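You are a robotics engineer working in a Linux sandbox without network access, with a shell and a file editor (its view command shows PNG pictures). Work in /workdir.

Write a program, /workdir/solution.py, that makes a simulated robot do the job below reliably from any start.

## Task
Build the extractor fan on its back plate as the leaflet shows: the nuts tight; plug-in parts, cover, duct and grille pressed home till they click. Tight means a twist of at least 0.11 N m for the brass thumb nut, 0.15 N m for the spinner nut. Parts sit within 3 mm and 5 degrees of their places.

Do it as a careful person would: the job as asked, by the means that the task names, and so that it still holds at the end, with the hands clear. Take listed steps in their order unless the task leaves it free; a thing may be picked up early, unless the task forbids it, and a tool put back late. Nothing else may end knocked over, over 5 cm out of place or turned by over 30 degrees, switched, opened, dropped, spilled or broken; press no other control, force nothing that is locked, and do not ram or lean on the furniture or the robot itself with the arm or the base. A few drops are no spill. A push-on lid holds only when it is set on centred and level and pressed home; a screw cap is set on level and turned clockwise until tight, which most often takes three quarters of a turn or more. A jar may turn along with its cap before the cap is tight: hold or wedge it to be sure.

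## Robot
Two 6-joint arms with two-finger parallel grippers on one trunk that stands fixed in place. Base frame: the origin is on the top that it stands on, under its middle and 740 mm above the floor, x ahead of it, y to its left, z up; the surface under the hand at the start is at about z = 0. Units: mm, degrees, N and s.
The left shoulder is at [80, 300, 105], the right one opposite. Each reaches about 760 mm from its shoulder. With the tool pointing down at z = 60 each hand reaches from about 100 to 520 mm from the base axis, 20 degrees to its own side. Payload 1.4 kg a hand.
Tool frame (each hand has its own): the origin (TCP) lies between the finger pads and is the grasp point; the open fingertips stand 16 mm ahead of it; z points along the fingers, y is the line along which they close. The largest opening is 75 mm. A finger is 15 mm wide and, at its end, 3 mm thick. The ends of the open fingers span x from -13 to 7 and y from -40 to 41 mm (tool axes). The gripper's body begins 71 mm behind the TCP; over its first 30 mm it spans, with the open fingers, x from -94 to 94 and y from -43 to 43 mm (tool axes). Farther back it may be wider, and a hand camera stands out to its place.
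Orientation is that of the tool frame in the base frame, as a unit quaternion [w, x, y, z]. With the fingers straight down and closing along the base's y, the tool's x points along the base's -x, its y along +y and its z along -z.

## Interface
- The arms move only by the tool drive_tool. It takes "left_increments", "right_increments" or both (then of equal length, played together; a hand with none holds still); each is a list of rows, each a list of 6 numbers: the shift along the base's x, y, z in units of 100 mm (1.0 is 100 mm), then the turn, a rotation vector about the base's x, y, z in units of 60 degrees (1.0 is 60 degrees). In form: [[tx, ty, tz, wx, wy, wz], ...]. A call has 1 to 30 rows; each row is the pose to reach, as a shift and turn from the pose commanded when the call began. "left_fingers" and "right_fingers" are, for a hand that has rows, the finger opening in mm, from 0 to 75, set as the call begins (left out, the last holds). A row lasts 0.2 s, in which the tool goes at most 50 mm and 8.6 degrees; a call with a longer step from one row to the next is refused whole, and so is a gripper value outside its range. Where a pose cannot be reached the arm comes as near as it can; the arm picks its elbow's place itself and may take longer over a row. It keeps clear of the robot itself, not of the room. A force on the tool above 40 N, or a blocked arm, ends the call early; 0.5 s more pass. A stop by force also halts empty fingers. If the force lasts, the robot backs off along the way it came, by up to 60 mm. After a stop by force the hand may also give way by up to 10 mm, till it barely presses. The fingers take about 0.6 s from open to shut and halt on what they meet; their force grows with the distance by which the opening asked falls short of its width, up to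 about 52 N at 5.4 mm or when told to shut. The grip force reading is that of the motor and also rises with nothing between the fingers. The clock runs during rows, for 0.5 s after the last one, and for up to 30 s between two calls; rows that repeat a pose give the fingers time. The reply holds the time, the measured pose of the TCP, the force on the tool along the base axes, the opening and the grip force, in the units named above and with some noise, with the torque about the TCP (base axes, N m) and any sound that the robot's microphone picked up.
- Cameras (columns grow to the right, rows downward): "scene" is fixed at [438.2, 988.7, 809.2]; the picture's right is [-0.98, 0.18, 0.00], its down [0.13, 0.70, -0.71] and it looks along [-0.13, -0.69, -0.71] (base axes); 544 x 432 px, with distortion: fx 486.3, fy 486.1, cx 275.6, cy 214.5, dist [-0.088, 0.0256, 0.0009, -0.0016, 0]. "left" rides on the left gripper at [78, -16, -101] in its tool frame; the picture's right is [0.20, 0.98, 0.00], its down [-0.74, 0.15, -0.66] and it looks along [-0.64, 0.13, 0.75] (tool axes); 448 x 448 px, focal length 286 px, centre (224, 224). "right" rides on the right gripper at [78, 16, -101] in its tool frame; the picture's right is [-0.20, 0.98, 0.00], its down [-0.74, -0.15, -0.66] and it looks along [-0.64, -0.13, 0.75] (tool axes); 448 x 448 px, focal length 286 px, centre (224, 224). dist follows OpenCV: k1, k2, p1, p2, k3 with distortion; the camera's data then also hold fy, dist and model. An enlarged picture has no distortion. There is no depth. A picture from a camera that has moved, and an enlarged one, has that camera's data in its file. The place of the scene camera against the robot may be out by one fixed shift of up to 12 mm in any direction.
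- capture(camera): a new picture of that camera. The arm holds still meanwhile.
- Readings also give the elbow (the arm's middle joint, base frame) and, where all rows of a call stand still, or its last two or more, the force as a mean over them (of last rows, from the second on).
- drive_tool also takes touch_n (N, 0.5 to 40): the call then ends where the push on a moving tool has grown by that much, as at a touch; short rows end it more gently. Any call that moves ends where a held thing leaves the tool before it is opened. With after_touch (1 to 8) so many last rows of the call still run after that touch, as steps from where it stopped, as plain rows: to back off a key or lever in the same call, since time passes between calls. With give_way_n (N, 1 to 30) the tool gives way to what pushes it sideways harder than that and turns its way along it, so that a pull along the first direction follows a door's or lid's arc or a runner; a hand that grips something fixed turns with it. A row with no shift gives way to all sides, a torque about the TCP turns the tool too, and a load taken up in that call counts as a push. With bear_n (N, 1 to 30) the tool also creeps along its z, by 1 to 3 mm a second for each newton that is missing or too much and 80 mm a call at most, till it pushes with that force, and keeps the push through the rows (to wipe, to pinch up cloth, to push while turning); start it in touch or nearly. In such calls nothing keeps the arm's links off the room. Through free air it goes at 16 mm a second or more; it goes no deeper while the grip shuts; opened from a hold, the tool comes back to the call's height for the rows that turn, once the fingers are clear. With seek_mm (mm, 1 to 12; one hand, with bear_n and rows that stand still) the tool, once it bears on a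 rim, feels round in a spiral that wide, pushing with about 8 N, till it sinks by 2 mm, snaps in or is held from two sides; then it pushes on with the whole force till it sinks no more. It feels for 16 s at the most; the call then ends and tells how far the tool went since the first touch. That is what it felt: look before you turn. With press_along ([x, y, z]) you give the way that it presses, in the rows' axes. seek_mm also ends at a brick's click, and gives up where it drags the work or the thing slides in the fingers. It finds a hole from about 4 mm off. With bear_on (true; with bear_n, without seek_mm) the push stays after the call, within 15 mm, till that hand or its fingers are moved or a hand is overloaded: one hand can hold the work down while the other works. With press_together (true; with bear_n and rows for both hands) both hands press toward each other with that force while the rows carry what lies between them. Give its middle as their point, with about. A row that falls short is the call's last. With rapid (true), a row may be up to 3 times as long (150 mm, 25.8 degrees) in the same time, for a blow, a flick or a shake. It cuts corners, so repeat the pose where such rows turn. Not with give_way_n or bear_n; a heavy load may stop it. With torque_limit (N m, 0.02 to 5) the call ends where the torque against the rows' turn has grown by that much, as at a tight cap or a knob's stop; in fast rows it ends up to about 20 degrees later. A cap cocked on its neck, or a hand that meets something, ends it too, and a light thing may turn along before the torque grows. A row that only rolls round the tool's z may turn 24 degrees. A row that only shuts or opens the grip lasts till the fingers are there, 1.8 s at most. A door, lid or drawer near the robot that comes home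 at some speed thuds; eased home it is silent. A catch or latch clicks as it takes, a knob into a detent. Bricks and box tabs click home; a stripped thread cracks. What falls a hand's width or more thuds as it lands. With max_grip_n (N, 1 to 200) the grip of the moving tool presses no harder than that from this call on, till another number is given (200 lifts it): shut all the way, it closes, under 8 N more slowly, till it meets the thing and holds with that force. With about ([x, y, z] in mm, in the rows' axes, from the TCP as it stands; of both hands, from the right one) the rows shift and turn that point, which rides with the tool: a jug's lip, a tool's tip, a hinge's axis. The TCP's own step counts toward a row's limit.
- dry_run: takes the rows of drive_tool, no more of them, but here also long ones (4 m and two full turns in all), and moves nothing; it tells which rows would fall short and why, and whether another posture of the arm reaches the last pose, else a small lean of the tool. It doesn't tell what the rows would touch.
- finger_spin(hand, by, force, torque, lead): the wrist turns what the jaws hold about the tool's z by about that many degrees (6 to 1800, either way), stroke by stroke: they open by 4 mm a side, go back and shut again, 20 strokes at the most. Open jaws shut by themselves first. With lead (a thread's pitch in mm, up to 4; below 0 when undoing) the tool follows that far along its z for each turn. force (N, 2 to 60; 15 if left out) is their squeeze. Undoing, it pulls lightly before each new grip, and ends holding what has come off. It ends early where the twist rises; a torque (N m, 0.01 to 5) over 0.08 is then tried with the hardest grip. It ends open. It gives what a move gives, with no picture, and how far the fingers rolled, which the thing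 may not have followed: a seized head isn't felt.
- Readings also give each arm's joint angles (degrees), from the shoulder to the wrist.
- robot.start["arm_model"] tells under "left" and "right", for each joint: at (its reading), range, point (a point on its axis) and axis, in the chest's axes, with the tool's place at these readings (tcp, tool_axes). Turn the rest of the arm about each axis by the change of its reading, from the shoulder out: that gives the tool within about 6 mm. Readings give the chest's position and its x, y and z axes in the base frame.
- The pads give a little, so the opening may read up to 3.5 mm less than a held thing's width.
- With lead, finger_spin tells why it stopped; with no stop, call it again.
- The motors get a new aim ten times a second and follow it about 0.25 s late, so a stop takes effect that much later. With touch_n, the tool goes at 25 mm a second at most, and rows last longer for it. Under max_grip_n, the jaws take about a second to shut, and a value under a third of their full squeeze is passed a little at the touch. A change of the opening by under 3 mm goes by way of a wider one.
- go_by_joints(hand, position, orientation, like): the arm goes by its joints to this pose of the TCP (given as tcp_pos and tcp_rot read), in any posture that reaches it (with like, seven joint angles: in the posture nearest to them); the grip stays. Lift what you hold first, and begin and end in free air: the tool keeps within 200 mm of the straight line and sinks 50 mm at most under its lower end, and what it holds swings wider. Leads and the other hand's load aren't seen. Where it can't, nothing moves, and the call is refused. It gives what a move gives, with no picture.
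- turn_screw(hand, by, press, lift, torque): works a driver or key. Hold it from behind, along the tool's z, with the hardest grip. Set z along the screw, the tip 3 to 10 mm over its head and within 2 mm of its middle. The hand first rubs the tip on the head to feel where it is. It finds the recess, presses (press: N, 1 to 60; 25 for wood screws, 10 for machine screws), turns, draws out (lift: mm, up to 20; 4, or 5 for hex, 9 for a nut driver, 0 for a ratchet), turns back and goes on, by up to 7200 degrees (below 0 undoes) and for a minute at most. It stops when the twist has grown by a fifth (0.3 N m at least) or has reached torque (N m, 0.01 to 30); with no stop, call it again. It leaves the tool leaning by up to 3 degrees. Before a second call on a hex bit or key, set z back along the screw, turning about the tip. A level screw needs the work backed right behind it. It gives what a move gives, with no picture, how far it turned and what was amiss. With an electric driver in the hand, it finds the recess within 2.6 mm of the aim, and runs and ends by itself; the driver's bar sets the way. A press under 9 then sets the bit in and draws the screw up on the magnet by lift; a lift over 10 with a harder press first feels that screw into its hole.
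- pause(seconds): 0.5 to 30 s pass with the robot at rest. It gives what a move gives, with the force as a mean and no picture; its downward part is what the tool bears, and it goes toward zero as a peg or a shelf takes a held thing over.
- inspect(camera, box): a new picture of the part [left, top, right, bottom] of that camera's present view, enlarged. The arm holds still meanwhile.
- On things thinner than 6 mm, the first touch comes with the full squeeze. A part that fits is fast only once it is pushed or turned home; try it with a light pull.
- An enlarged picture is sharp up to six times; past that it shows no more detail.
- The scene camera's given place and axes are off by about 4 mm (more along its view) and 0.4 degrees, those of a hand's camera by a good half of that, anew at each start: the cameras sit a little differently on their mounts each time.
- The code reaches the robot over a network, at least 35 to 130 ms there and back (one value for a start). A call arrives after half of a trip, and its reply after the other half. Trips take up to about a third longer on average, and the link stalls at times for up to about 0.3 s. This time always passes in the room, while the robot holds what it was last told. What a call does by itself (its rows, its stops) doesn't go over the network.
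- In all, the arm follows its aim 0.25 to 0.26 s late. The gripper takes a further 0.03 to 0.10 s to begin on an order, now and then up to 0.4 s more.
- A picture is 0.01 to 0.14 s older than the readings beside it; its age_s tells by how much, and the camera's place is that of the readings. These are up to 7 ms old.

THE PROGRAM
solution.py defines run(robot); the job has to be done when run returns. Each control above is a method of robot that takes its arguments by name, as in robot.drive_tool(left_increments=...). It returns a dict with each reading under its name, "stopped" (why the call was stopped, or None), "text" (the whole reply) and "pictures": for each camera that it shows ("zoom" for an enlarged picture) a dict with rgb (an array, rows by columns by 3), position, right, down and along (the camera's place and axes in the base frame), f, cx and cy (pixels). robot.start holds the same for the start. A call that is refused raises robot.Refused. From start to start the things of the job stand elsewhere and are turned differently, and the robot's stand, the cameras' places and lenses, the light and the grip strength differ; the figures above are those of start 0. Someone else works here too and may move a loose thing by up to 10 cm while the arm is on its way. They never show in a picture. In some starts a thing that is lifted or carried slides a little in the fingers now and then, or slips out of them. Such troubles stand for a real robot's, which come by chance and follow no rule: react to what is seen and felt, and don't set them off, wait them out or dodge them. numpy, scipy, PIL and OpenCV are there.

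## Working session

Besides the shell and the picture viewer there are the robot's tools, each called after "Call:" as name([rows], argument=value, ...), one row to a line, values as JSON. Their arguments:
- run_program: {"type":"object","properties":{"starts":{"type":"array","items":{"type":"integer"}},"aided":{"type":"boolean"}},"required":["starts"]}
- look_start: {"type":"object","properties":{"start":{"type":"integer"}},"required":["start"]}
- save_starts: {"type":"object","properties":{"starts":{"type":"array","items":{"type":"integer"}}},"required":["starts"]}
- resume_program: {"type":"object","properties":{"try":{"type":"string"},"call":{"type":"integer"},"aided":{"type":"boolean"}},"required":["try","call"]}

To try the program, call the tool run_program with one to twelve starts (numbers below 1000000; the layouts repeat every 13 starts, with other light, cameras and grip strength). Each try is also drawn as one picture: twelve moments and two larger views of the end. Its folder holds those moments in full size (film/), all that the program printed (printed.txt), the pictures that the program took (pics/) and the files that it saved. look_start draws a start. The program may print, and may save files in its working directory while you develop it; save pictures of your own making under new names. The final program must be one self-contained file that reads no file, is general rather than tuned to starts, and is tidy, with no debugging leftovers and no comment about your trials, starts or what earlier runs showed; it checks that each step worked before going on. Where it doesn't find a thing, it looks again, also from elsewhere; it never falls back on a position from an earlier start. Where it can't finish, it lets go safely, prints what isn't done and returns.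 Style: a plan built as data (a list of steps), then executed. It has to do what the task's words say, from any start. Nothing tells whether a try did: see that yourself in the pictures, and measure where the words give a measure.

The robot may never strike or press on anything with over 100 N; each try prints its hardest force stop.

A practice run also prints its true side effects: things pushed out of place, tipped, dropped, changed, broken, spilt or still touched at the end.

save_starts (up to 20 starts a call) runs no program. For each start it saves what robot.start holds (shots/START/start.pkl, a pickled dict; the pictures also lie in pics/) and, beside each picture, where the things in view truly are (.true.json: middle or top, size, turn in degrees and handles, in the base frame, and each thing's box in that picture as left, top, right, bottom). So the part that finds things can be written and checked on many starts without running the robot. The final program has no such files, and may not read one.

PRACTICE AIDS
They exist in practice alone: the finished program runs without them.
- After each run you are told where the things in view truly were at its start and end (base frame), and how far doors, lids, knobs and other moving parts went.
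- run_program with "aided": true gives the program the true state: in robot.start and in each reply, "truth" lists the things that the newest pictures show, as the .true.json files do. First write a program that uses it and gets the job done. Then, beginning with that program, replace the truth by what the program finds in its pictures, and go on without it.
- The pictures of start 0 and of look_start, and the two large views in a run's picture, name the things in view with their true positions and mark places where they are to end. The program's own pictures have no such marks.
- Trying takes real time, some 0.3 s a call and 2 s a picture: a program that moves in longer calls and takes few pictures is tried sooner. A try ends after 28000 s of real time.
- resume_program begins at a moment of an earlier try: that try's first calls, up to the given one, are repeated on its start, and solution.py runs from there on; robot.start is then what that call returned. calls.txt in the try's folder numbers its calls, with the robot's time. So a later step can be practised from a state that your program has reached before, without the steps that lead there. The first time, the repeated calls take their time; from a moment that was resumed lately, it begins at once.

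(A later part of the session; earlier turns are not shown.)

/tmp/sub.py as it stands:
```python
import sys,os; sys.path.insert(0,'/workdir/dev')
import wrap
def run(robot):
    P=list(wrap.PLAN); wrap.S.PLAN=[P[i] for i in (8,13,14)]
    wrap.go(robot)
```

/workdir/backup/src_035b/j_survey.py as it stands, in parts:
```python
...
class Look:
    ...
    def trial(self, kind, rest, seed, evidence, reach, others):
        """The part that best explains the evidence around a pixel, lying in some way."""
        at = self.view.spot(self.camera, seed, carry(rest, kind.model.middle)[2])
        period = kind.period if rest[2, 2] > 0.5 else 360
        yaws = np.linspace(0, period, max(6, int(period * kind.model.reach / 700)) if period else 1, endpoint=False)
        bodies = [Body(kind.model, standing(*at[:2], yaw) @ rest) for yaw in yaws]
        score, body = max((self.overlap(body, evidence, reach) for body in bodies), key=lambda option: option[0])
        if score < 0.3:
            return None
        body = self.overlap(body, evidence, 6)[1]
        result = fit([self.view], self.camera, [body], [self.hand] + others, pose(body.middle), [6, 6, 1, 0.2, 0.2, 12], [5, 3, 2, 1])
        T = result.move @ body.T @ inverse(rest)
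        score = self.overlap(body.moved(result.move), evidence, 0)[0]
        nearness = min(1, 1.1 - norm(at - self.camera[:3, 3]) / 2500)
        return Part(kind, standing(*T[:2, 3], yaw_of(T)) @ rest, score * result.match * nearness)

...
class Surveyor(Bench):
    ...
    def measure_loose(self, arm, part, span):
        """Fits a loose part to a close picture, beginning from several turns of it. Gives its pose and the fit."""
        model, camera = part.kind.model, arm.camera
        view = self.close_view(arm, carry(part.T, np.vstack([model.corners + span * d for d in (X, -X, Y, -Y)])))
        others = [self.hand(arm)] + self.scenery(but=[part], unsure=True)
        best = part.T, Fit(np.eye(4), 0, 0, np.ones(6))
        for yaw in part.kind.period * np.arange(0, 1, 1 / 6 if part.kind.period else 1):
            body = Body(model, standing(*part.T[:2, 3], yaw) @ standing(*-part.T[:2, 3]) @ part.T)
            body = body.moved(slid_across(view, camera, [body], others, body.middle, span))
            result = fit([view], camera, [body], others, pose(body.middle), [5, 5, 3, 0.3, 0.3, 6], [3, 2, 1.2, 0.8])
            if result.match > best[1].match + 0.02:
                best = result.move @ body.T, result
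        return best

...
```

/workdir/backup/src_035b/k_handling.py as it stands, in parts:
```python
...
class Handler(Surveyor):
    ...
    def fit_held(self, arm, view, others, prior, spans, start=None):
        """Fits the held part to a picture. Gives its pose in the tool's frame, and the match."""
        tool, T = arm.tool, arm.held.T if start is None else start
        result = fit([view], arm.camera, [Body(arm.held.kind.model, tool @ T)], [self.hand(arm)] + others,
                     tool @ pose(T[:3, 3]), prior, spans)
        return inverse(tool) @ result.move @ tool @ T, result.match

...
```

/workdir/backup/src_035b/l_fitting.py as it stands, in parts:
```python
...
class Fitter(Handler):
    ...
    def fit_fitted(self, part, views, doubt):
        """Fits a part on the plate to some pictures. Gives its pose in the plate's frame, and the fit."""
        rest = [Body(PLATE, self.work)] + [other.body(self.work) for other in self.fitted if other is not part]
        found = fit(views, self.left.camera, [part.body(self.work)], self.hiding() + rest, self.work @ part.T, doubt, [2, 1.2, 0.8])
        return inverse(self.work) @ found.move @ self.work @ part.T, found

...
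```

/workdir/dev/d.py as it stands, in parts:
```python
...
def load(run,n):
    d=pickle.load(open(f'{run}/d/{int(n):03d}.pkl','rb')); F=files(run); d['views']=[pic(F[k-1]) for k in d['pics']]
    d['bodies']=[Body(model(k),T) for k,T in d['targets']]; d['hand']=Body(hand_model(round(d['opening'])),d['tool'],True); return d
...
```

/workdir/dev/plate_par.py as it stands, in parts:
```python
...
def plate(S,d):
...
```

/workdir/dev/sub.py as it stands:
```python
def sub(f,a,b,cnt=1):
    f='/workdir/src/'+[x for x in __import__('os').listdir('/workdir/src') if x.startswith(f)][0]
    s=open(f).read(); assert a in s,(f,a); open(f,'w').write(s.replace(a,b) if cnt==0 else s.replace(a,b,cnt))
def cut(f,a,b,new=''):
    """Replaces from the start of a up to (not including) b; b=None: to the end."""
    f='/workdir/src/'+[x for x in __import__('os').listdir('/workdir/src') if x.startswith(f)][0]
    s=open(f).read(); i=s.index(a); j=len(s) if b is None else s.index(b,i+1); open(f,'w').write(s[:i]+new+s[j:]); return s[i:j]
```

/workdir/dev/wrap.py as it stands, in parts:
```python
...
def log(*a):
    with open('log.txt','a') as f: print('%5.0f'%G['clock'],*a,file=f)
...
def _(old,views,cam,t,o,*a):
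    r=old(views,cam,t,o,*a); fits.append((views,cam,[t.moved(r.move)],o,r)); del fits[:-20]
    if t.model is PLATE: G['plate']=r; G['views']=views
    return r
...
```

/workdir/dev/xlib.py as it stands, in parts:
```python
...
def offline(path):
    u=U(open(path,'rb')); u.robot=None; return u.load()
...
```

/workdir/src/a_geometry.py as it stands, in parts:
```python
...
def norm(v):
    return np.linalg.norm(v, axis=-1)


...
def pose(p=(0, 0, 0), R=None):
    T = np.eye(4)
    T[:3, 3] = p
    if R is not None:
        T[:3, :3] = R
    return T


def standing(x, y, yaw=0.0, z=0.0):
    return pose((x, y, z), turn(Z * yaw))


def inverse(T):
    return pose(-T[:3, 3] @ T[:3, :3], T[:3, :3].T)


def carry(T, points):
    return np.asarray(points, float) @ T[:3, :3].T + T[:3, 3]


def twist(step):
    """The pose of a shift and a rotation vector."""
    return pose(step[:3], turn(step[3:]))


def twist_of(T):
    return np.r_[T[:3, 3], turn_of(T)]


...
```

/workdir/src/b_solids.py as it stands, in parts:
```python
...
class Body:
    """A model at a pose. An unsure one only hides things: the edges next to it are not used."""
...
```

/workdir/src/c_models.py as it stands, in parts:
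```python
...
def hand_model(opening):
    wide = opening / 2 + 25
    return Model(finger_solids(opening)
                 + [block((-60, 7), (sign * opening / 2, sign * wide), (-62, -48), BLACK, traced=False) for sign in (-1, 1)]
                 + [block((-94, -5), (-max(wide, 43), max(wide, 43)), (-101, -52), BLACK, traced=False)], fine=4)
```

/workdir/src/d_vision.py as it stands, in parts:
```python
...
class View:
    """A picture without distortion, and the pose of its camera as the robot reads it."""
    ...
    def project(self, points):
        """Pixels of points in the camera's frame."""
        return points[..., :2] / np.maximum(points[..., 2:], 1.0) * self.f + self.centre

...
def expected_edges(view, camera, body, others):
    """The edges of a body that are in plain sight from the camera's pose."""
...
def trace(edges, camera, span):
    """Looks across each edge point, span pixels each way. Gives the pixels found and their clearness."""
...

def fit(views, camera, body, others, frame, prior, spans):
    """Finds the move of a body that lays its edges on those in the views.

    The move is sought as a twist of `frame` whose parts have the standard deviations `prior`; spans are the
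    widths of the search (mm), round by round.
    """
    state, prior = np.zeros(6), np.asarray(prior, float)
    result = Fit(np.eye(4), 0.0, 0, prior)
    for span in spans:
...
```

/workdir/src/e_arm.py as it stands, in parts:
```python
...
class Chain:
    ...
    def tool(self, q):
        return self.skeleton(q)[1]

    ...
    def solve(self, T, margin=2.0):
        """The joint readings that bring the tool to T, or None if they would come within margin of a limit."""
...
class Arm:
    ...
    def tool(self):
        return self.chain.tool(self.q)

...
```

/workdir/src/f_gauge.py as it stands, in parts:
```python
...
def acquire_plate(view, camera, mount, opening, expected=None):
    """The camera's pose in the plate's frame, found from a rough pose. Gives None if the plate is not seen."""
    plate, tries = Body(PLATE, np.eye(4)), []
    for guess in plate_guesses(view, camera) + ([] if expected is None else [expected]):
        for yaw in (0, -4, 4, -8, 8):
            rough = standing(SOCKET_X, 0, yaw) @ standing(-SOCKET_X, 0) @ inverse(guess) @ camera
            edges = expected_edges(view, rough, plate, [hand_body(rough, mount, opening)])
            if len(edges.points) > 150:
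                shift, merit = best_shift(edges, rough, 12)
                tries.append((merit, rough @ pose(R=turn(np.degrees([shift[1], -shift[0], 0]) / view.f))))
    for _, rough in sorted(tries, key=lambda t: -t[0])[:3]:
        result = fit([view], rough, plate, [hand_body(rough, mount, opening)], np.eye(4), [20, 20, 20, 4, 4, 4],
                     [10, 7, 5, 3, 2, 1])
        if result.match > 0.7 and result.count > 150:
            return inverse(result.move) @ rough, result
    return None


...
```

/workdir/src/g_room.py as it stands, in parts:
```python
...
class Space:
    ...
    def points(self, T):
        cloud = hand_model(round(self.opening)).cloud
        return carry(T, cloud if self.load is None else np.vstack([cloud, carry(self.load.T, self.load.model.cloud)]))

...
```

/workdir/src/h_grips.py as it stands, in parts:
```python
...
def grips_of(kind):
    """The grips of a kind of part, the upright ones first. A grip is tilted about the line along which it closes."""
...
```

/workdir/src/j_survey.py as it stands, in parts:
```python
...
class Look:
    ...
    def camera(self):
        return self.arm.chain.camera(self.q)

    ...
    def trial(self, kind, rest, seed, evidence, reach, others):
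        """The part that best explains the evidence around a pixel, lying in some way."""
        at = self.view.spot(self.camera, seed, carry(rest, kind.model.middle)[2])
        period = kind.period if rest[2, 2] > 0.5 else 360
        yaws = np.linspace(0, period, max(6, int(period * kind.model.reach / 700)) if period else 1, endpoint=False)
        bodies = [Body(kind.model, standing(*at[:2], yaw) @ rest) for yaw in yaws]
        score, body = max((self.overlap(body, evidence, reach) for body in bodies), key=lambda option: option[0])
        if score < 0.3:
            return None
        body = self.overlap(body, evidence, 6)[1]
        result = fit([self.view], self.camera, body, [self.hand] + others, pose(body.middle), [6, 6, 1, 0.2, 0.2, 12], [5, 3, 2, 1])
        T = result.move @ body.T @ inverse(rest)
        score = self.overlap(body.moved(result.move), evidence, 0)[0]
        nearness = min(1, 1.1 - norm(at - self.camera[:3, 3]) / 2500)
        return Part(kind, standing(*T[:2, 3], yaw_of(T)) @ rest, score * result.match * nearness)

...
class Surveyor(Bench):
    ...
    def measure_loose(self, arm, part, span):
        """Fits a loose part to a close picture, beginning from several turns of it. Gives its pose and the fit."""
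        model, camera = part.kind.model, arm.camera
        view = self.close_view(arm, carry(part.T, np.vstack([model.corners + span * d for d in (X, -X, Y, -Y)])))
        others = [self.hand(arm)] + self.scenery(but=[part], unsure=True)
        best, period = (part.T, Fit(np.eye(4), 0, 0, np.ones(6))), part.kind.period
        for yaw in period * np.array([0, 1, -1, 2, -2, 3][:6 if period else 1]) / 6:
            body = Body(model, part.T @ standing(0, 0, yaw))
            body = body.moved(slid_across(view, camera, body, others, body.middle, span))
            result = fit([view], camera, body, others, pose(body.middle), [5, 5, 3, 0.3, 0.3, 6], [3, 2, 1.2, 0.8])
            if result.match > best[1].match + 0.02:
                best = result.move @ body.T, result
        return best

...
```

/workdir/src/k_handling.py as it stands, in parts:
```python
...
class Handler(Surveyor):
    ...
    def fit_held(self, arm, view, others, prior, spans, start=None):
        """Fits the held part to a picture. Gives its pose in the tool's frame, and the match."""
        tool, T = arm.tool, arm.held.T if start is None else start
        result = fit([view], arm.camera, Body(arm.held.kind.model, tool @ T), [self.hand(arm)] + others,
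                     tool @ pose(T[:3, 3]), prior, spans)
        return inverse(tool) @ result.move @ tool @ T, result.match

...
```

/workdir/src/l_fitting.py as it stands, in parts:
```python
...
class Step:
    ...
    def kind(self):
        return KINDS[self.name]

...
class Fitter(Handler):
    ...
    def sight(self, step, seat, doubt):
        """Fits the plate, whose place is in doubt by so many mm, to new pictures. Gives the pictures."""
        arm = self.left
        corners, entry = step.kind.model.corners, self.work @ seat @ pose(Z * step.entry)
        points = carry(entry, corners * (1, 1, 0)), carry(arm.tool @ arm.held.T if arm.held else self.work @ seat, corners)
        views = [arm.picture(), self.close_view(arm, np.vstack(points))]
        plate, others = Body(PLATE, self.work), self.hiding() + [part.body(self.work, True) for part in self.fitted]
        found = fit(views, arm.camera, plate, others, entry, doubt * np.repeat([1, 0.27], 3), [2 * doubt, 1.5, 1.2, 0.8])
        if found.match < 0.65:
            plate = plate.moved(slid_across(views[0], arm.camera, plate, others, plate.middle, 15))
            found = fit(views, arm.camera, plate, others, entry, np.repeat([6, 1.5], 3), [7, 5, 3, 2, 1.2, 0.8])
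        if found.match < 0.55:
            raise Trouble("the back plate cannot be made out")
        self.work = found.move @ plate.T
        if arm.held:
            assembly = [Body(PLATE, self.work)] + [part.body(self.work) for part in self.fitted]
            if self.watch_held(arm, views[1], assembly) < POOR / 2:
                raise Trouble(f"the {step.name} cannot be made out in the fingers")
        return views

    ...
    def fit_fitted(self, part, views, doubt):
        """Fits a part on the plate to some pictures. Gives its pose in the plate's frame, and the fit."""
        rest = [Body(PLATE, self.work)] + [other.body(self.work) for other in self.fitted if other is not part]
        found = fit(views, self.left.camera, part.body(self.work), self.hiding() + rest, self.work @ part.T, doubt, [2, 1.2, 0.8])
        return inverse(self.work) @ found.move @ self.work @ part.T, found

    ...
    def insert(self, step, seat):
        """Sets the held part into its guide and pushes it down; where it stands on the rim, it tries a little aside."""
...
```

```bash
cd /workdir; for s in 30 31 32 34 37; do echo == $s; grep -v "    look" runs/040_start$s/log.txt | awk '/STEP 13/{p=1} p' | grep -E "STEP|pick|sight|push|TROUB|fitted\?" | cut -c1-150 | sed 's/  */ /g; s/lean.*d\([0-9]*\)$/d\1/' | head -$([ $s = 30 ] && echo 26 || echo 24); done
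```

```text
== 30
 1799 STEP 13 duct
 1799 pick left duct [490. 489.] tilt -15 skew 0
 1823 sight FAILED m 0.66 d096
 1823 TROUBLE Trouble('the duct cannot be made out in the fingers') ['install', 'approach', 'sight']
 1843 STEP 13 duct
 1843 pick left duct [181. -60.] tilt -15 skew 0
 1867 sight m 0.81 246 jump [-0.6 -0.6 -1.1] held 0.73 rel [-0.4 1.4 95.6] d100
 1871 sight m 0.66 54 jump [ 0.3 0.8 -0.2] held 0.46 rel [-0.8 -0.8 17.8] d102
 1874 sight m 1.00 21 jump [-0.1 -0.1 0. ] held 0.38 rel [-0.1 0. 10. ] d104
 1879 sight m 0.72 37 jump [-0.3 -0.5 0.2] held 0.45 rel [1.2 0.3 9.5] d106
 1892 push to 0 4 N -> rel [-0.9 -0.3 -1.8] F [1.1, 0.0, 8.1] sounds ['snap'] w 3.6
 1898 sight m 0.61 99 jump [ 0.1 0.1 -0.3] d107
 1898 fitted? duct m 0.60 292 off [-0.1 0.4 -0.8 -0.3 0.1 -0.1] sd [0.4 0.4 0.2 0.3 0.2 1.4]
 1901 STEP 14 grille
 1901 pick left grille [219. 573.] tilt -8 skew 0
 1929 sight m 0.85 56 jump [-4.4 -0.2 0.2] held 0.72 rel [ 2. 3.1 17. ] d110
 1931 sight m 0.85 62 jump [-6.4 -1.7 -1.5] held 0.74 rel [ 1.3 5.5 13.2] d111
 1939 sight FAILED m 0.48 d112
 1939 TROUBLE Trouble('the back plate cannot be made out') ['install', 'insert', 'sight']
 1959 STEP 14 grille
 1959 pick left grille [100. 557.] tilt -8 skew 0
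 1982 sight m 0.69 89 jump [-1.1 0.3 -0.4] held 0.72 rel [ 2.1 -0.5 16.7] d115
 1984 sight m 0.91 52 jump [-6.1 -0.9 0. ] held 0.75 rel [ 2.3 6.5 11.6] d116
 1996 sight m 0.83 55 jump [-5.9 -1.3 -0.5] held 0.74 rel [ 0.9 5.7 12.5] d117
 2002 push to 3.5 0 N -> rel [-0.3 -0.3 4.2] F [-0.4, 0.2, 3.1] sounds [] w 32.3
 2031 TROUBLE Trouble('the grille does not stay latched') ['install']
== 31
 2213 STEP 13 duct
 2213 pick left duct [467. 341.] tilt -15 skew 0
 2238 sight m 0.86 191 jump [0.4 0.5 0. ] held 0.92 rel [-2.6 -4.2 94.4] d148
 2241 sight m 0.94 130 jump [-0.2 -0.9 0.4] held 0.80 rel [-1.7 0.1 17.4] d149
 2244 sight m 0.92 140 jump [-0.1 0.4 0.1] held 0.77 rel [ 0. -1. 11.8] d150
 2248 sight m 0.94 136 jump [-0.3 -0.3 -0.1] held 0.75 rel [0.5 0.5 8.8] d151
 2258 push to 0 4 N -> rel [-1.3 2.9 -2.4] F [0.0, -1.4, 6.7] sounds ['snap'] w 3.5
 2264 sight m 0.88 186 jump [ 0. 0.7 -0.2] d152
 2264 fitted? duct m 0.87 241 off [-0.1 0.3 -0.5 0.2 -0.3 -0.6] sd [0.3 0.4 0.1 0.3 0.1 1.1]
 2268 STEP 14 grille
 2268 pick left grille [257. 441.] tilt -8 skew 0
 2290 sight m 0.89 114 jump [ 0. 0.3 -0.7] held 0.80 rel [ 1. -3.4 18.9] d155
 2292 sight m 0.88 109 jump [ 0.2 -0.4 0.1] held 0.80 rel [ 0.5 -2. 13.2] d156
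 2299 sight m 0.85 102 jump [-0.5 -0.6 0.2] held 0.81 rel [-0.2 0.6 10.9] d157
 2308 push to 3.5 0 N -> rel [-0.9 -0.6 1.4] F [3.7, -1.6, 2.5] sounds [] w 32.2
 2324 sight m 0.88 162 jump [-0.2 -0.2 0. ] d158
 2324 fitted? grille m 0.80 1311 off [-0.7 0.1 -0.4 0.2 -0.3 0.1] sd [0.1 0.1 0.1 0.1 0.1 1. ]
== 32
 1918 STEP 13 duct
 1918 pick left duct [500. 426.] tilt -8 skew 0
 1941 sight m 0.85 397 jump [-1.1 -1.2 -0.3] held 0.66 rel [ 3.4 2.1 94.5] d128
 1945 sight m 0.84 258 jump [-0.7 0.6 -0.3] held 0.43 rel [ 0.5 1.9 18.7] d130
 1948 sight m 0.87 237 jump [-0.1 -0.1 0. ] held 0.42 rel [-0.2 2.1 8.3] d132
 1956 sight m 0.89 203 jump [0.3 1.6 0.2] held 0.48 rel [ 0.7 -2.3 9.9] d134
 1966 push to 0 4 N -> rel [-0.8 -1.4 -2.6] F [1.5, -2.2, 7.5] sounds ['snap'] w 4.1
 1972 sight m 0.80 264 jump [ 0.1 -0.7 0. ] d135
 1972 fitted? duct m 0.65 284 off [ 0. 0.1 -0.8 -0.3 0.1 -0.2] sd [0.4 0.4 0.2 0.3 0.1 1.5]
 1976 STEP 14 grille
 1976 pick left grille [300. 430.] tilt 0 skew 0
 1999 sight m 0.81 86 jump [ 0.1 -1.3 -0.5] held 0.76 rel [-3.6 1.9 17.1] d138
 2001 sight m 0.71 98 jump [-0.1 0.3 0.1] held 0.78 rel [-1.9 0.8 12.2] d139
 2008 sight m 0.73 75 jump [0. 0.9 0.1] held 0.78 rel [ 0.2 -0.6 11.9] d140
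 2016 push to 3.5 0 N -> rel [-1. -0.4 1.4] F [3.7, -1.1, 2.7] sounds [] w 32.8
 2031 sight m 0.60 129 jump [-3. -0.3 -0.3] d141
 2031 fitted? grille m 0.79 1246 off [-1.5 1.4 -1. -0.4 -0.5 -0.1] sd [0.1 0. 0.1 0.1 0.1 0.9]
== 34
 1658 STEP 13 duct
 1658 pick left duct [461. 450.] tilt -15 skew 0
 1682 sight m 0.97 207 jump [-0.4 0.4 -0.6] held 0.77 rel [-1.7 0.8 97.3] d082
 1686 sight FAILED m 0.29 d083
 1686 TROUBLE Trouble('the back plate cannot be made out') ['install', 'approach', 'sight']
 1713 STEP 13 duct
 1713 pick left duct [182. -62.] tilt -8 skew 0
 1733 sight m 0.86 267 jump [-0.9 1.4 -0.8] held 0.72 rel [ 0.6 -1.5 97. ] d086
 1737 sight m 0.83 211 jump [ 0.2 -0.4 -0.1] held 0.49 rel [-2. -0.1 21. ] d088
 1740 sight m 0.90 207 jump [ 0.4 -0.1 0. ] held 0.44 rel [-1.9 -0.1 12.3] d090
 1750 sight m 0.87 195 jump [0.3 0.7 0. ] held 0.36 rel [ 1.1 -0.4 9.5] d092
 1756 push to 0 4 N -> rel [ 0.4 -1.6 -1. ] F [5.7, -3.3, 5.5] sounds ['snap'] w 4.0
 1763 sight m 0.90 238 jump [-0.7 -0.7 -0.1] d093
 1763 fitted? duct m 0.69 258 off [ 0.2 0.1 -0.4 -0.1 0.2 0.1] sd [0.3 0.4 0.2 0.2 0.3 1.4]
 1766 STEP 14 grille
 1766 pick left grille [178. 482.] tilt 0 skew 0
 1791 sight m 0.79 189 jump [-1. -0.4 -0.7] held 0.81 rel [ 0.9 1.8 19. ] d096
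 1793 sight m 0.80 178 jump [0. 0.1 0.2] held 0.81 rel [-0.4 1.3 11.6] d097
 1803 sight m 0.73 183 jump [0.2 0.4 0.4] held 0.80 rel [-0.5 0. 10.5] d098
 1817 push to 3.5 0 N -> rel [0.1 0.8 3.1] F [0.4, -0.6, 2.0] sounds [] w 32.1
 1832 sight m 0.74 172 jump [-0.4 -1.3 -0.1] d099
 1832 fitted? grille m 0.83 1250 off [-1.4 0. -0.8 0. -1. -0.4] sd [0. 0. 0.1 0.1 0.1 0.6]
== 37
 1750 STEP 13 duct
 1750 pick left duct [427. 444.] tilt -15 skew 0
 1771 sight m 0.99 190 jump [ 0. -0.6 0.1] held 0.71 rel [ 1.7 1.8 95.7] d091
 1775 sight m 0.81 187 jump [0.3 0.4 0.1] held 0.37 rel [-0.4 0.5 21.8] d093
 1778 sight m 0.88 136 jump [ 0.1 0. -0.1] held 0.48 rel [-0.8 0.4 12. ] d095
 1789 sight m 0.87 136 jump [ 0.5 0.7 -0.1] held 0.52 rel [ 1.3 -0.2 11.5] d097
 1799 push to 0 4 N -> rel [-1.2 -1.5 -0.9] F [5.0, -1.4, 8.0] sounds ['snap'] w 3.8
 1806 sight m 0.93 202 jump [-0.8 -0.4 0.1] d098
 1806 fitted? duct m 0.62 294 off [ 0.1 0.3 -0.3 0. 0.2 -0.7] sd [0.3 0.4 0.2 0.2 0.2 1.3]
 1806 STEP 14 grille
 1806 pick left grille [188. 545.] tilt -8 skew 0
 1832 sight m 0.87 97 jump [-1.2 -1.2 2.9] held 0.80 rel [ 0.5 -1.2 14.7] d101
 1834 sight m 0.87 106 jump [ 0. -0.1 0.2] held 0.81 rel [-0.7 -0.5 13.6] d102
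 1841 sight m 0.83 103 jump [ 0.1 -0.3 0.2] held 0.79 rel [-0.3 -0.3 13.2] d103
 1844 push to 3.5 0 N -> rel [-0.2 -0.4 2.9] F [6.6, -0.6, 2.3] sounds [] w 32.5
 1860 sight m 0.71 85 jump [-0.8 0.3 0.5] d104
 1860 fitted? grille m 0.82 1229 off [-1.3 2. -3.7 0.3 0. -0.3] sd [0.1 0.1 0.1 0.1 0.1 1.2]
 1866 sight m 0.73 91 jump [ 3.6 -1. -1.6] d105
 1866 fitted? grille m 0.87 1481 off [-1.8 0.1 -0.9 0.2 -0.3 -1.2] sd [0.1 0.1 0.1 0.1 0.1 0.5]
```

```bash
cd /workdir; python dev/d.py 040_start34 82 83 040_start30 110 040_start37 104 -w
```

```text
(no output)
```

View /tmp/d.png

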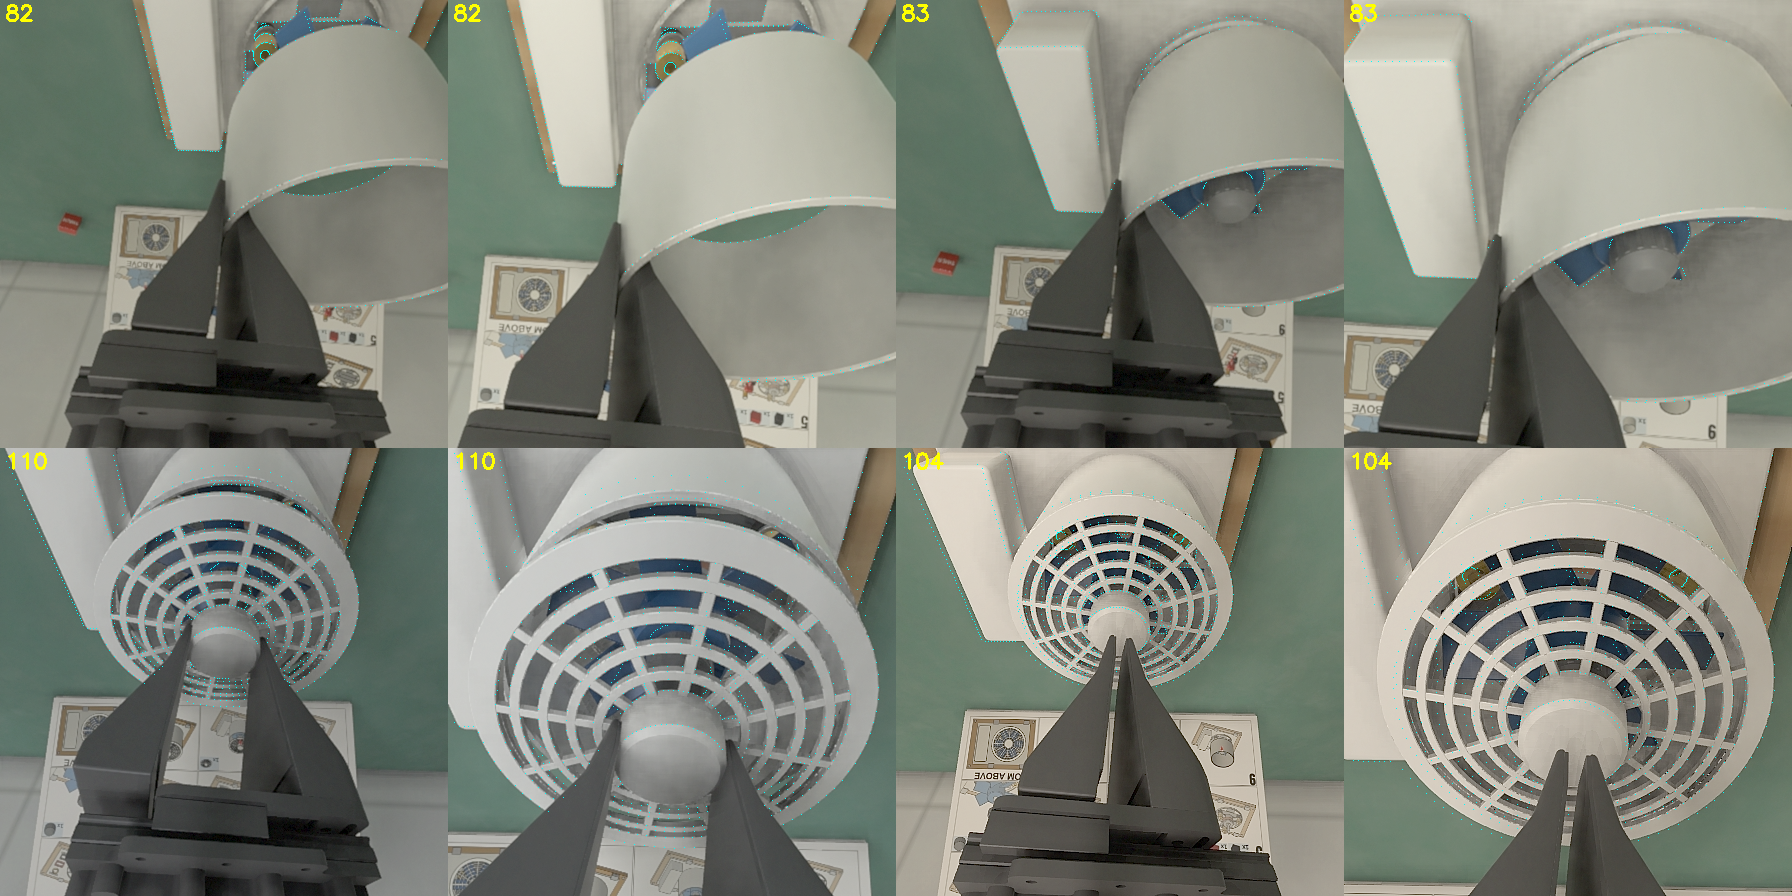

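```bash
cd /workdir; ls runs/040_start31/pics | sed -n '100,104p'; cp -r src backup/src_040; python - <<'E'
import sys; sys.path.insert(0,'dev')
from sub import *
cut('d_','def fit(views',None,'''def fit(views, camera, bodies, others, frame, prior, spans, start=np.zeros(6)):
    """Finds the move of some bodies that lays their edges on those in the views.

    The move is sought, from `start` on, as a twist of `frame` whose parts have the standard deviations `prior`;
    spans are the widths of the search (mm), round by round.
    """
    state, prior = start, np.asarray(prior, float)
    result = Fit(np.eye(4), 0.0, 0, prior)
    for span in spans:
        move = frame @ twist(state) @ inverse(frame)
        moved, found = [body.moved(move) for body in bodies], []
        for view, body in product(views, moved):
            edges = expected_edges(view, camera, body, [other for other in moved if other is not body] + others)
            if len(edges.points):
                scale = view.f / np.median(norm(edges.points - camera[:3, 3]))
                reach = np.clip(span * scale, 2.5, 40)
                own = carry(inverse(move @ frame), edges.points)
                found.append((view, own, *trace(edges, camera, reach), edges.weight, reach, max(0.5, 0.12 * scale)))
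        count = sum(len(f[1]) for f in found)
        if count < 12:
            return result
        weight, clear = (np.concatenate([f[k] for f in found]) for k in (5, 4))
        reach, noise = (np.concatenate([np.full(len(f[1]), f[k]) for f in found]) for k in (6, 7))

        def misses(s):
            T = inverse(camera) @ frame @ twist(s)
            return np.concatenate([((view.project(carry(T, own)) - seen) * normal).sum(1)
                                   for view, own, seen, normal, *_ in found])

        for shrink in (1.0, 0.6, 0.35, 0.25):
            miss = misses(state)
            J = np.stack([(misses(state + 0.01 * d) - miss) / 0.01 for d in np.eye(6)], 1)
            width = np.maximum(reach * shrink, 1.5 * noise)
            trust = weight * clear / (1 + (miss / width) ** 2) ** 2 / (4 * noise ** 2)
            H = J.T @ (J * trust[:, None]) + np.diag(prior ** -2)
            state = state - np.linalg.solve(H, J.T @ (trust * miss) + state / prior ** 2)
        match = weight @ (clear * (abs(misses(state)) < 2.5 * noise)) / weight.sum()
        result = Fit(frame @ twist(state) @ inverse(frame), match, count, np.sqrt(np.diag(np.linalg.inv(H))))
    return result
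''')
sub('f_','fit([view], rough, plate,','fit([view], rough, [plate],')
sub('j_','fit([self.view], self.camera, body,','fit([self.view], self.camera, [body],')
sub('j_','fit([view], camera, body,','fit([view], camera, [body],')
sub('k_','Body(arm.held.kind.model, tool @ T), [self','[Body(arm.held.kind.model, tool @ T)], [self')
sub('l_','arm.camera, plate, others, entry','arm.camera, [plate], others, entry',0)
sub('l_','self.left.camera, part.body(self.work),','self.left.camera, [part.body(self.work)],')
E
sed -i 's/fits.append((views,cam,\[t.moved(r.move)\],o,r))/fits.append((views,cam,[x.moved(r.move) for x in t],o,r))/; s/if t.model is PLATE/if t[0].model is PLATE/' dev/wrap.py
cat > /tmp/t1.py <<'E'
import sys; sys.path.insert(0,'dev')
from xlib import *
import d as D, re
rng=np.random.default_rng(0)
for s in (30,31,32,34,37):
    run=f'/workdir/runs/040_start{s}'; step=None; L=[]
    for l in open(run+'/log.txt'):
        if 'STEP' in l: step=int(l.split()[2])
        if ' sight ' in l and step>=13: L.append((step,int(l.split()[-1][1:])))
    for step,n in L[:10]:
        d=D.load(run,n); W=d['work']; entry=W@pose((0,0,DECK+(6 if step==13 else 92)))
        hide=[d['hand']]+([Body(MODELS[d['held'][0]],d['tool']@d['held'][1],True)] if d['held'] else [])
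        out=[]
        for marks in ((),('cover','duct')):
            R=[]
            for k in range(5):
                P=entry@twist(rng.normal(size=6)*np.repeat([1.2,0.3],3))@inverse(entry)@W
                bodies=[Body(PLATE,P)]+[Body(MODELS[n_],P@T) for n_,T in d['fitted'] if n_ in marks]
                others=hide+[Body(MODELS[n_],P@T,True) for n_,T in d['fitted'] if n_ not in marks]
                f=fit(d['views'],d['cam'],bodies,others,P@inverse(W)@entry,2*np.repeat([1,.27],3),[4,1.5,1.2,.8])
                R.append(np.r_[twist_of(inverse(entry)@f.move@P@inverse(W)@entry)[:3],f.match,f.count,f.spread[:2]])
            R=np.array(R); out.append('mean %s sd %s m %.2f n %d'%(R[:,:3].mean(0).round(1),R[:,:3].std(0).round(1),R[:,3].mean(),R[:,4].mean()))
        print(s,step,n,*out,sep=' | ')
E
python /tmp/t1.py
```

```text
1095_zoom.png
1099_left.json
1099_left.png
1100_zoom.json
1100_zoom.png
30 | 13 | 96 | mean [-0.  0. -0.] sd [0. 0. 0.] m 0.66 n 235 | mean [-0.1  0.  -0.2] sd [0.  0.1 0. ] m 0.79 n 370
30 | 13 | 100 | mean [ 0. -0. -0.] sd [0.  0.  0.1] m 0.80 n 245 | mean [-0.1  0.  -0.3] sd [0. 0. 0.] m 0.87 n 362
30 | 13 | 102 | mean [-0.   0.  -0.3] sd [0.3 0.2 0.7] m 0.67 n 59 | mean [-0.2  0.  -0.5] sd [0.1 0.1 0.3] m 0.77 n 288
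30 | 13 | 104 | mean [-0.2  0.  -0.2] sd [0.4 0.3 0.6] m 0.98 n 21 | mean [-0.1  0.1 -0.7] sd [0.1 0.1 0.2] m 0.86 n 259
30 | 13 | 106 | mean [ 0.2  0.9 -0.4] sd [0.2 1.  0.8] m 0.62 n 37 | mean [ 0.3  0.4 -0.9] sd [0.1 0.1 0.2] m 0.83 n 279
30 | 13 | 107 | mean [-0.  -0.  -0.1] sd [0.1 0.  0.2] m 0.60 n 99 | mean [ 0.1 -0.1 -0.4] sd [0. 0. 0.] m 0.61 n 533
30 | 14 | 110 | mean [0.3 0.8 0.1] sd [0.4 1.2 0.6] m 0.69 n 116 | mean [ 0.7  1.4 -2.3] sd [0.7 1.  0.1] m 0.63 n 321
30 | 14 | 111 | mean [0.4 0.3 0.4] sd [0.4 0.7 0.4] m 0.39 n 114 | mean [-0.4 -0.2 -0.5] sd [0.6 2.1 0.3] m 0.37 n 324
30 | 14 | 112 | mean [-1.  -2.1  0.5] sd [0.4 0.7 0.9] m 0.62 n 85 | mean [-0.9  0.9 -0.8] sd [0.4 2.3 0.2] m 0.51 n 277
30 | 14 | 115 | mean [ 0.3  0.1 -0.2] sd [0.1 0.5 0.6] m 0.62 n 102 | mean [-0.4  0.6 -1.5] sd [0. 0. 0.] m 0.64 n 313
31 | 13 | 148 | mean [ 0.  0. -0.] sd [0.1 0.1 0.4] m 0.88 n 185 | mean [ 0.1 -0.4  0.5] sd [0.  0.1 0.1] m 0.87 n 253
31 | 13 | 149 | mean [ 0.  -0.1  0.4] sd [0.  0.7 0.8] m 0.93 n 132 | mean [ 0.1 -0.3  0.1] sd [0.  0.8 0.5] m 0.93 n 130
31 | 13 | 150 | mean [0.  0.  0.1] sd [0.  0.2 0.4] m 0.92 n 138 | mean [ 0.  -0.5  0.7] sd [0.1 0.6 0.5] m 0.92 n 138
31 | 13 | 151 | mean [ 0.  -0.3  0.3] sd [0.  0.3 0.3] m 0.94 n 135 | mean [ 0.  -0.5  0.5] sd [0.  0.2 0.2] m 0.93 n 137
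31 | 13 | 152 | mean [ 0.   0.3 -0.4] sd [0.  0.5 0.3] m 0.89 n 179 | mean [-0.1  0.3 -0.5] sd [0. 0. 0.] m 0.84 n 420
31 | 14 | 155 | mean [ 0.3  0.4 -0.1] sd [0.2 0.3 0.1] m 0.88 n 115 | mean [-0.4 -0.2 -0.2] sd [0.  0.1 0. ] m 0.79 n 268
31 | 14 | 156 | mean [0.1 0.2 0.4] sd [0.3 0.2 0.6] m 0.83 n 109 | mean [-0.3 -0.7 -0.1] sd [0.4 0.8 0.1] m 0.76 n 268
31 | 14 | 157 | mean [0.3 0.1 0.1] sd [0.1 0.2 0.1] m 0.86 n 99 | mean [-0.7 -0.2 -0.1] sd [0.1 0.2 0. ] m 0.81 n 274
31 | 14 | 158 | mean [ 0.3 -0.1  0.2] sd [0.2 0.4 0.3] m 0.85 n 157 | mean [-0.6 -0.1 -0.2] sd [0.1 0.2 0. ] m 0.81 n 331
32 | 13 | 128 | mean [-0. -0. -0.] sd [0.  0.  0.1] m 0.83 n 338 | mean [ 0.   0.1 -0.4] sd [0. 0. 0.] m 0.85 n 594
32 | 13 | 130 | mean [-0. -0.  0.] sd [0.  0.  0.2] m 0.84 n 257 | mean [-0.  -0.  -0.2] sd [0. 0. 0.] m 0.76 n 544
32 | 13 | 132 | mean [-0.   0.  -0.1] sd [0.  0.  0.1] m 0.88 n 236 | mean [-0.  -0.  -0.1] sd [0. 0. 0.] m 0.75 n 512
32 | 13 | 134 | mean [-0. -0.  0.] sd [0.  0.  0.1] m 0.89 n 203 | mean [-0.1 -0.  -0.2] sd [0. 0. 0.] m 0.77 n 466
32 | 13 | 135 | mean [-0.  0. -0.] sd [0.  0.  0.2] m 0.78 n 279 | mean [ 0.  -0.  -0.6] sd [0. 0. 0.] m 0.68 n 733
32 | 14 | 138 | mean [ 0.8 -0.1 -0.6] sd [0.2 1.1 0.8] m 0.79 n 88 | mean [-0.1 -1.8 -0.9] sd [0.3 0.7 0.2] m 0.69 n 271
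32 | 14 | 139 | mean [ 0.2 -1.9 -0.7] sd [0.2 0.3 0.2] m 0.70 n 91 | mean [ 0.6 -0.9 -0.7] sd [0.8 1.  0.1] m 0.69 n 258
32 | 14 | 140 | mean [ 0.4 -0.9 -0.8] sd [0.6 1.3 1. ] m 0.73 n 81 | mean [-0.4 -1.3 -0.8] sd [0.3 0.4 0.2] m 0.71 n 243
32 | 14 | 141 | mean [ 0.1 -0.1  0.7] sd [0.5 0.7 0.6] m 0.70 n 92 | mean [-0.6  1.  -0.5] sd [0.8 0.2 0. ] m 0.72 n 272
34 | 13 | 82 | mean [ 0. -0. -0.] sd [0. 0. 0.] m 0.97 n 197 | mean [-0.   0.1 -0.3] sd [0. 0. 0.] m 0.97 n 329
34 | 13 | 83 | mean [ 0.6 -0.3  0.6] sd [0.1 0.1 0.3] m 0.52 n 85 | mean [ 0.8  0.8 -0.7] sd [0.2 0.4 0.4] m 0.75 n 354
34 | 13 | 86 | mean [ 0. -0. -0.] sd [0.  0.  0.2] m 0.87 n 290 | mean [-0.   0.1 -0.2] sd [0. 0. 0.] m 0.92 n 540
34 | 13 | 88 | mean [-0.1  0.  -0.1] sd [0.  0.  0.2] m 0.82 n 212 | mean [-0.  -0.  -0.2] sd [0. 0. 0.] m 0.77 n 501
34 | 13 | 90 | mean [-0.  0.  0.] sd [0.1 0.  0.2] m 0.89 n 205 | mean [-0.  -0.   0.1] sd [0. 0. 0.] m 0.78 n 485
34 | 13 | 92 | mean [-0. -0.  0.] sd [0.  0.  0.1] m 0.86 n 195 | mean [-0.1 -0.1  0.4] sd [0. 0. 0.] m 0.77 n 473
34 | 13 | 93 | mean [ 0.   0.  -0.1] sd [0. 0. 0.] m 0.89 n 239 | mean [ 0.2  0.  -0.2] sd [0. 0. 0.] m 0.71 n 686
34 | 14 | 96 | mean [0.3 0.  0.1] sd [0.4 0.2 0.2] m 0.78 n 190 | mean [0.3 0.4 0. ] sd [0.1 0.1 0. ] m 0.73 n 226
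34 | 14 | 97 | mean [ 0.4 -0.2  0.1] sd [0.3 0.5 0.1] m 0.77 n 180 | mean [ 0.5  0.2 -0. ] sd [0.3 0.4 0.3] m 0.68 n 202
34 | 14 | 98 | mean [ 0.   0.  -0.1] sd [0.5 0.1 0.2] m 0.72 n 185 | mean [-0.  -0.2 -0.5] sd [0.7 0.4 1.3] m 0.61 n 203
37 | 13 | 91 | mean [ 0.   0.  -0.1] sd [0.  0.  0.2] m 0.95 n 197 | mean [-0.1  0.2 -0.5] sd [0. 0. 0.] m 0.93 n 423
37 | 13 | 93 | mean [-0. -0. -0.] sd [0.  0.  0.2] m 0.82 n 187 | mean [0.1 0.  0.1] sd [0. 0. 0.] m 0.75 n 480
37 | 13 | 95 | mean [ 0.  0. -0.] sd [0.1 0.1 0.6] m 0.88 n 137 | mean [ 0.   0.  -0.1] sd [0.  0.  0.1] m 0.75 n 424
37 | 13 | 97 | mean [-0.1 -0.1  0.2] sd [0.1 0.1 0.4] m 0.87 n 137 | mean [-0.1 -0.   0.2] sd [0.  0.1 0.1] m 0.74 n 421
37 | 13 | 98 | mean [-0. -0. -0.] sd [0. 0. 0.] m 0.91 n 206 | mean [ 0.2  0.  -0.1] sd [0. 0. 0.] m 0.70 n 687
37 | 14 | 101 | mean [ 0.3 -1.3  0.6] sd [0.4 1.3 0.3] m 0.81 n 100 | mean [-0.2  0.5 -2.7] sd [0.  0.2 0. ] m 0.74 n 294
37 | 14 | 102 | mean [0.  0.1 0.1] sd [0.2 0.5 0.2] m 0.84 n 107 | mean [-0.3  0.9 -2.9] sd [0.1 0.1 0. ] m 0.76 n 294
37 | 14 | 103 | mean [-0.3 -0.3  0.1] sd [0.2 0.5 0.1] m 0.84 n 103 | mean [-0.5  1.  -3. ] sd [0.1 0.1 0. ] m 0.74 n 291
37 | 14 | 104 | mean [ 0.  -0.8 -0. ] sd [0.2 1.5 1.2] m 0.72 n 80 | mean [-0.3  1.  -2.2] sd [0.5 0.9 1.5] m 0.59 n 239
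37 | 14 | 105 | mean [-0.6  0.  -0.8] sd [0.6 0.5 0.9] m 0.78 n 98 | mean [-0.4 -0.1 -0.1] sd [0.5 0.4 0.5] m 0.71 n 119
```

```bash
cd /workdir; cat > /tmp/t2.py <<'E'
import sys; sys.path.insert(0,'dev')
from xlib import *
b=offline('runs/040_start37/s13.state'); arm=b.left
blank=View(dict(rgb=np.zeros((448,448,3),np.uint8),f=286.,cx=224,cy=224,position=[0,0,0],right=X,down=Y,along=Z))
def spread(step,seat,grip,fitted):
    P=b.plate; T=P@seat@pose(Z*(step.entry+4)); tool=T@grip.T; cam=tool@arm.chain.mount
    bodies=[Body(PLATE,P)]+[p.body(P) for p in fitted if p.kind.name in('cover','duct')]
    others=[Body(hand_model(round(grip.width)),tool,True),Body(step.kind.model,T,True)]+[p.body(P,True) for p in fitted if p.kind.name not in('cover','duct')]
    H=np.diag(np.repeat([2,.54],3)**-2.); n=0
    for body in bodies:
        e=expected_edges(blank,cam,body,[o for o in bodies if o is not body]+others)
        k=e.weight>0.9; n+=k.sum()
        if not k.any(): continue
        pts=e.points[k]; ac=e.across[k]; sc=286/norm(pts-cam[:3,3])
        J=np.c_[ac,np.radians(np.cross(pts-T[:3,3],ac))]*sc[:,None]
        H+=J.T@J/4
    C=np.linalg.inv(H); return np.sqrt(C[0,0]+C[1,1]),n
t=time.time()
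for si in (14,13):
  step=PLAN[si]; fitted=b.fitted[:si]
  for tilt in (-24,-15,-8,0,8,15,24,31):
    grip=next(g for g in grips_of(step.kind) if g.tilt==tilt)
    row=[]
    for yaw in range(0,360,20):
        seat=step.seat@standing(0,0,yaw); s,n=spread(step,seat,grip,fitted)
        ok=arm.chain.solve(b.plate@seat@grip.T,3) is not None
        row.append('%4.2f%s'%(s,'*' if ok else ' '))
    print(step.name,'%3d'%tilt,grip.fits,*row)
print((time.time()-t)/(2*8*18))
E
python /tmp/t2.py
```

```text
grille -24 True 1.85  1.14  1.02  0.84  0.98* 0.85* 1.04* 1.15* 1.91* 1.19* 0.86* 0.75* 0.84* 0.98  0.82  0.75  0.92  1.19 
grille -15 True 1.78  1.10  1.01  0.83  0.94* 0.84* 1.03* 1.25* 1.82* 1.14* 0.94* 0.76* 0.79* 0.94* 0.77  0.84  1.13  1.13 
grille  -8 True 1.55  1.19  1.11  1.42  1.33* 1.41* 1.11* 1.19* 1.96* 1.72* 1.13* 1.24* 1.26* 1.33* 1.27  1.25  1.18  1.73 
grille   0 True 1.23  1.17  1.08  1.20* 1.32* 1.17* 1.09* 1.19  1.27  1.16  1.11  1.18* 1.19* 1.32* 1.29* 1.16  1.18  1.17 
grille   8 True 1.08  1.14  1.10* 1.08* 1.33* 1.06  1.11  1.19  1.06  1.09  1.08  1.11  1.17  1.20* 1.21* 1.11  1.16  1.05 
grille  15 True 1.04  1.15  1.10* 1.00* 1.30* 1.04  1.09  1.20  1.02  1.03  1.13  1.11  1.15  1.11* 1.13* 1.10  1.13  1.02 
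grille  24 True 1.05  1.13  1.02* 1.02* 1.43  1.12  1.07  1.26  1.19  0.99  0.99  1.02  1.04  1.11* 1.05* 1.08  1.13  1.09 
grille  31 True 1.08  1.16  1.09* 1.18* 1.58  1.29  1.14  1.24  1.27  0.94  0.98  1.06  1.06  1.03* 1.00* 1.03  0.98  1.01 
duct -24 True 0.98  1.08  1.03  1.27  1.47* 1.16* 1.29* 1.48* 1.60* 1.77* 1.20* 1.30* 1.47* 1.55* 1.13  1.10  1.01  1.17 
duct -15 True 0.90  0.93  0.98  1.18  1.41* 0.96* 1.15* 1.36* 1.50* 2.06* 1.01* 1.20* 1.37* 0.84* 0.99  1.04  0.85  1.13 
duct  -8 True 0.84  0.95  0.96  1.13* 0.76* 0.89* 0.89* 1.27* 1.49* 2.06* 0.91* 1.11* 1.28* 0.77* 0.91  0.72  0.82  1.09 
duct   0 True 0.67  0.75  0.72* 0.74* 0.73* 0.75* 0.76* 0.80* 1.41* 0.73* 0.89* 1.02* 1.12* 0.74* 0.93* 0.66  0.66  1.24 
duct   8 True 0.57  0.72  0.61* 0.61* 0.49* 0.63  0.69  0.70  0.62  0.62  0.77* 0.87* 1.02* 0.61* 0.75* 0.67  0.61  0.58 
duct  15 True 0.53  0.65  0.60* 0.59* 0.58* 0.65  0.66  0.76  0.63  0.56  0.75  0.63  0.97* 0.66* 0.84* 0.60  0.61  0.53 
duct  24 False 0.66  0.57  0.53* 0.55* 0.58* 0.77  0.66  0.65  0.75  0.79  0.65  0.59  0.59* 0.79* 0.93* 0.62  0.61  0.44 
duct  31 False 0.66  0.77  0.62* 0.63* 0.62  0.78  0.71  0.53  1.11  0.92  0.90  0.66  0.65  0.88* 0.84* 0.73  0.53  0.51 
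0.0333020935455958
```

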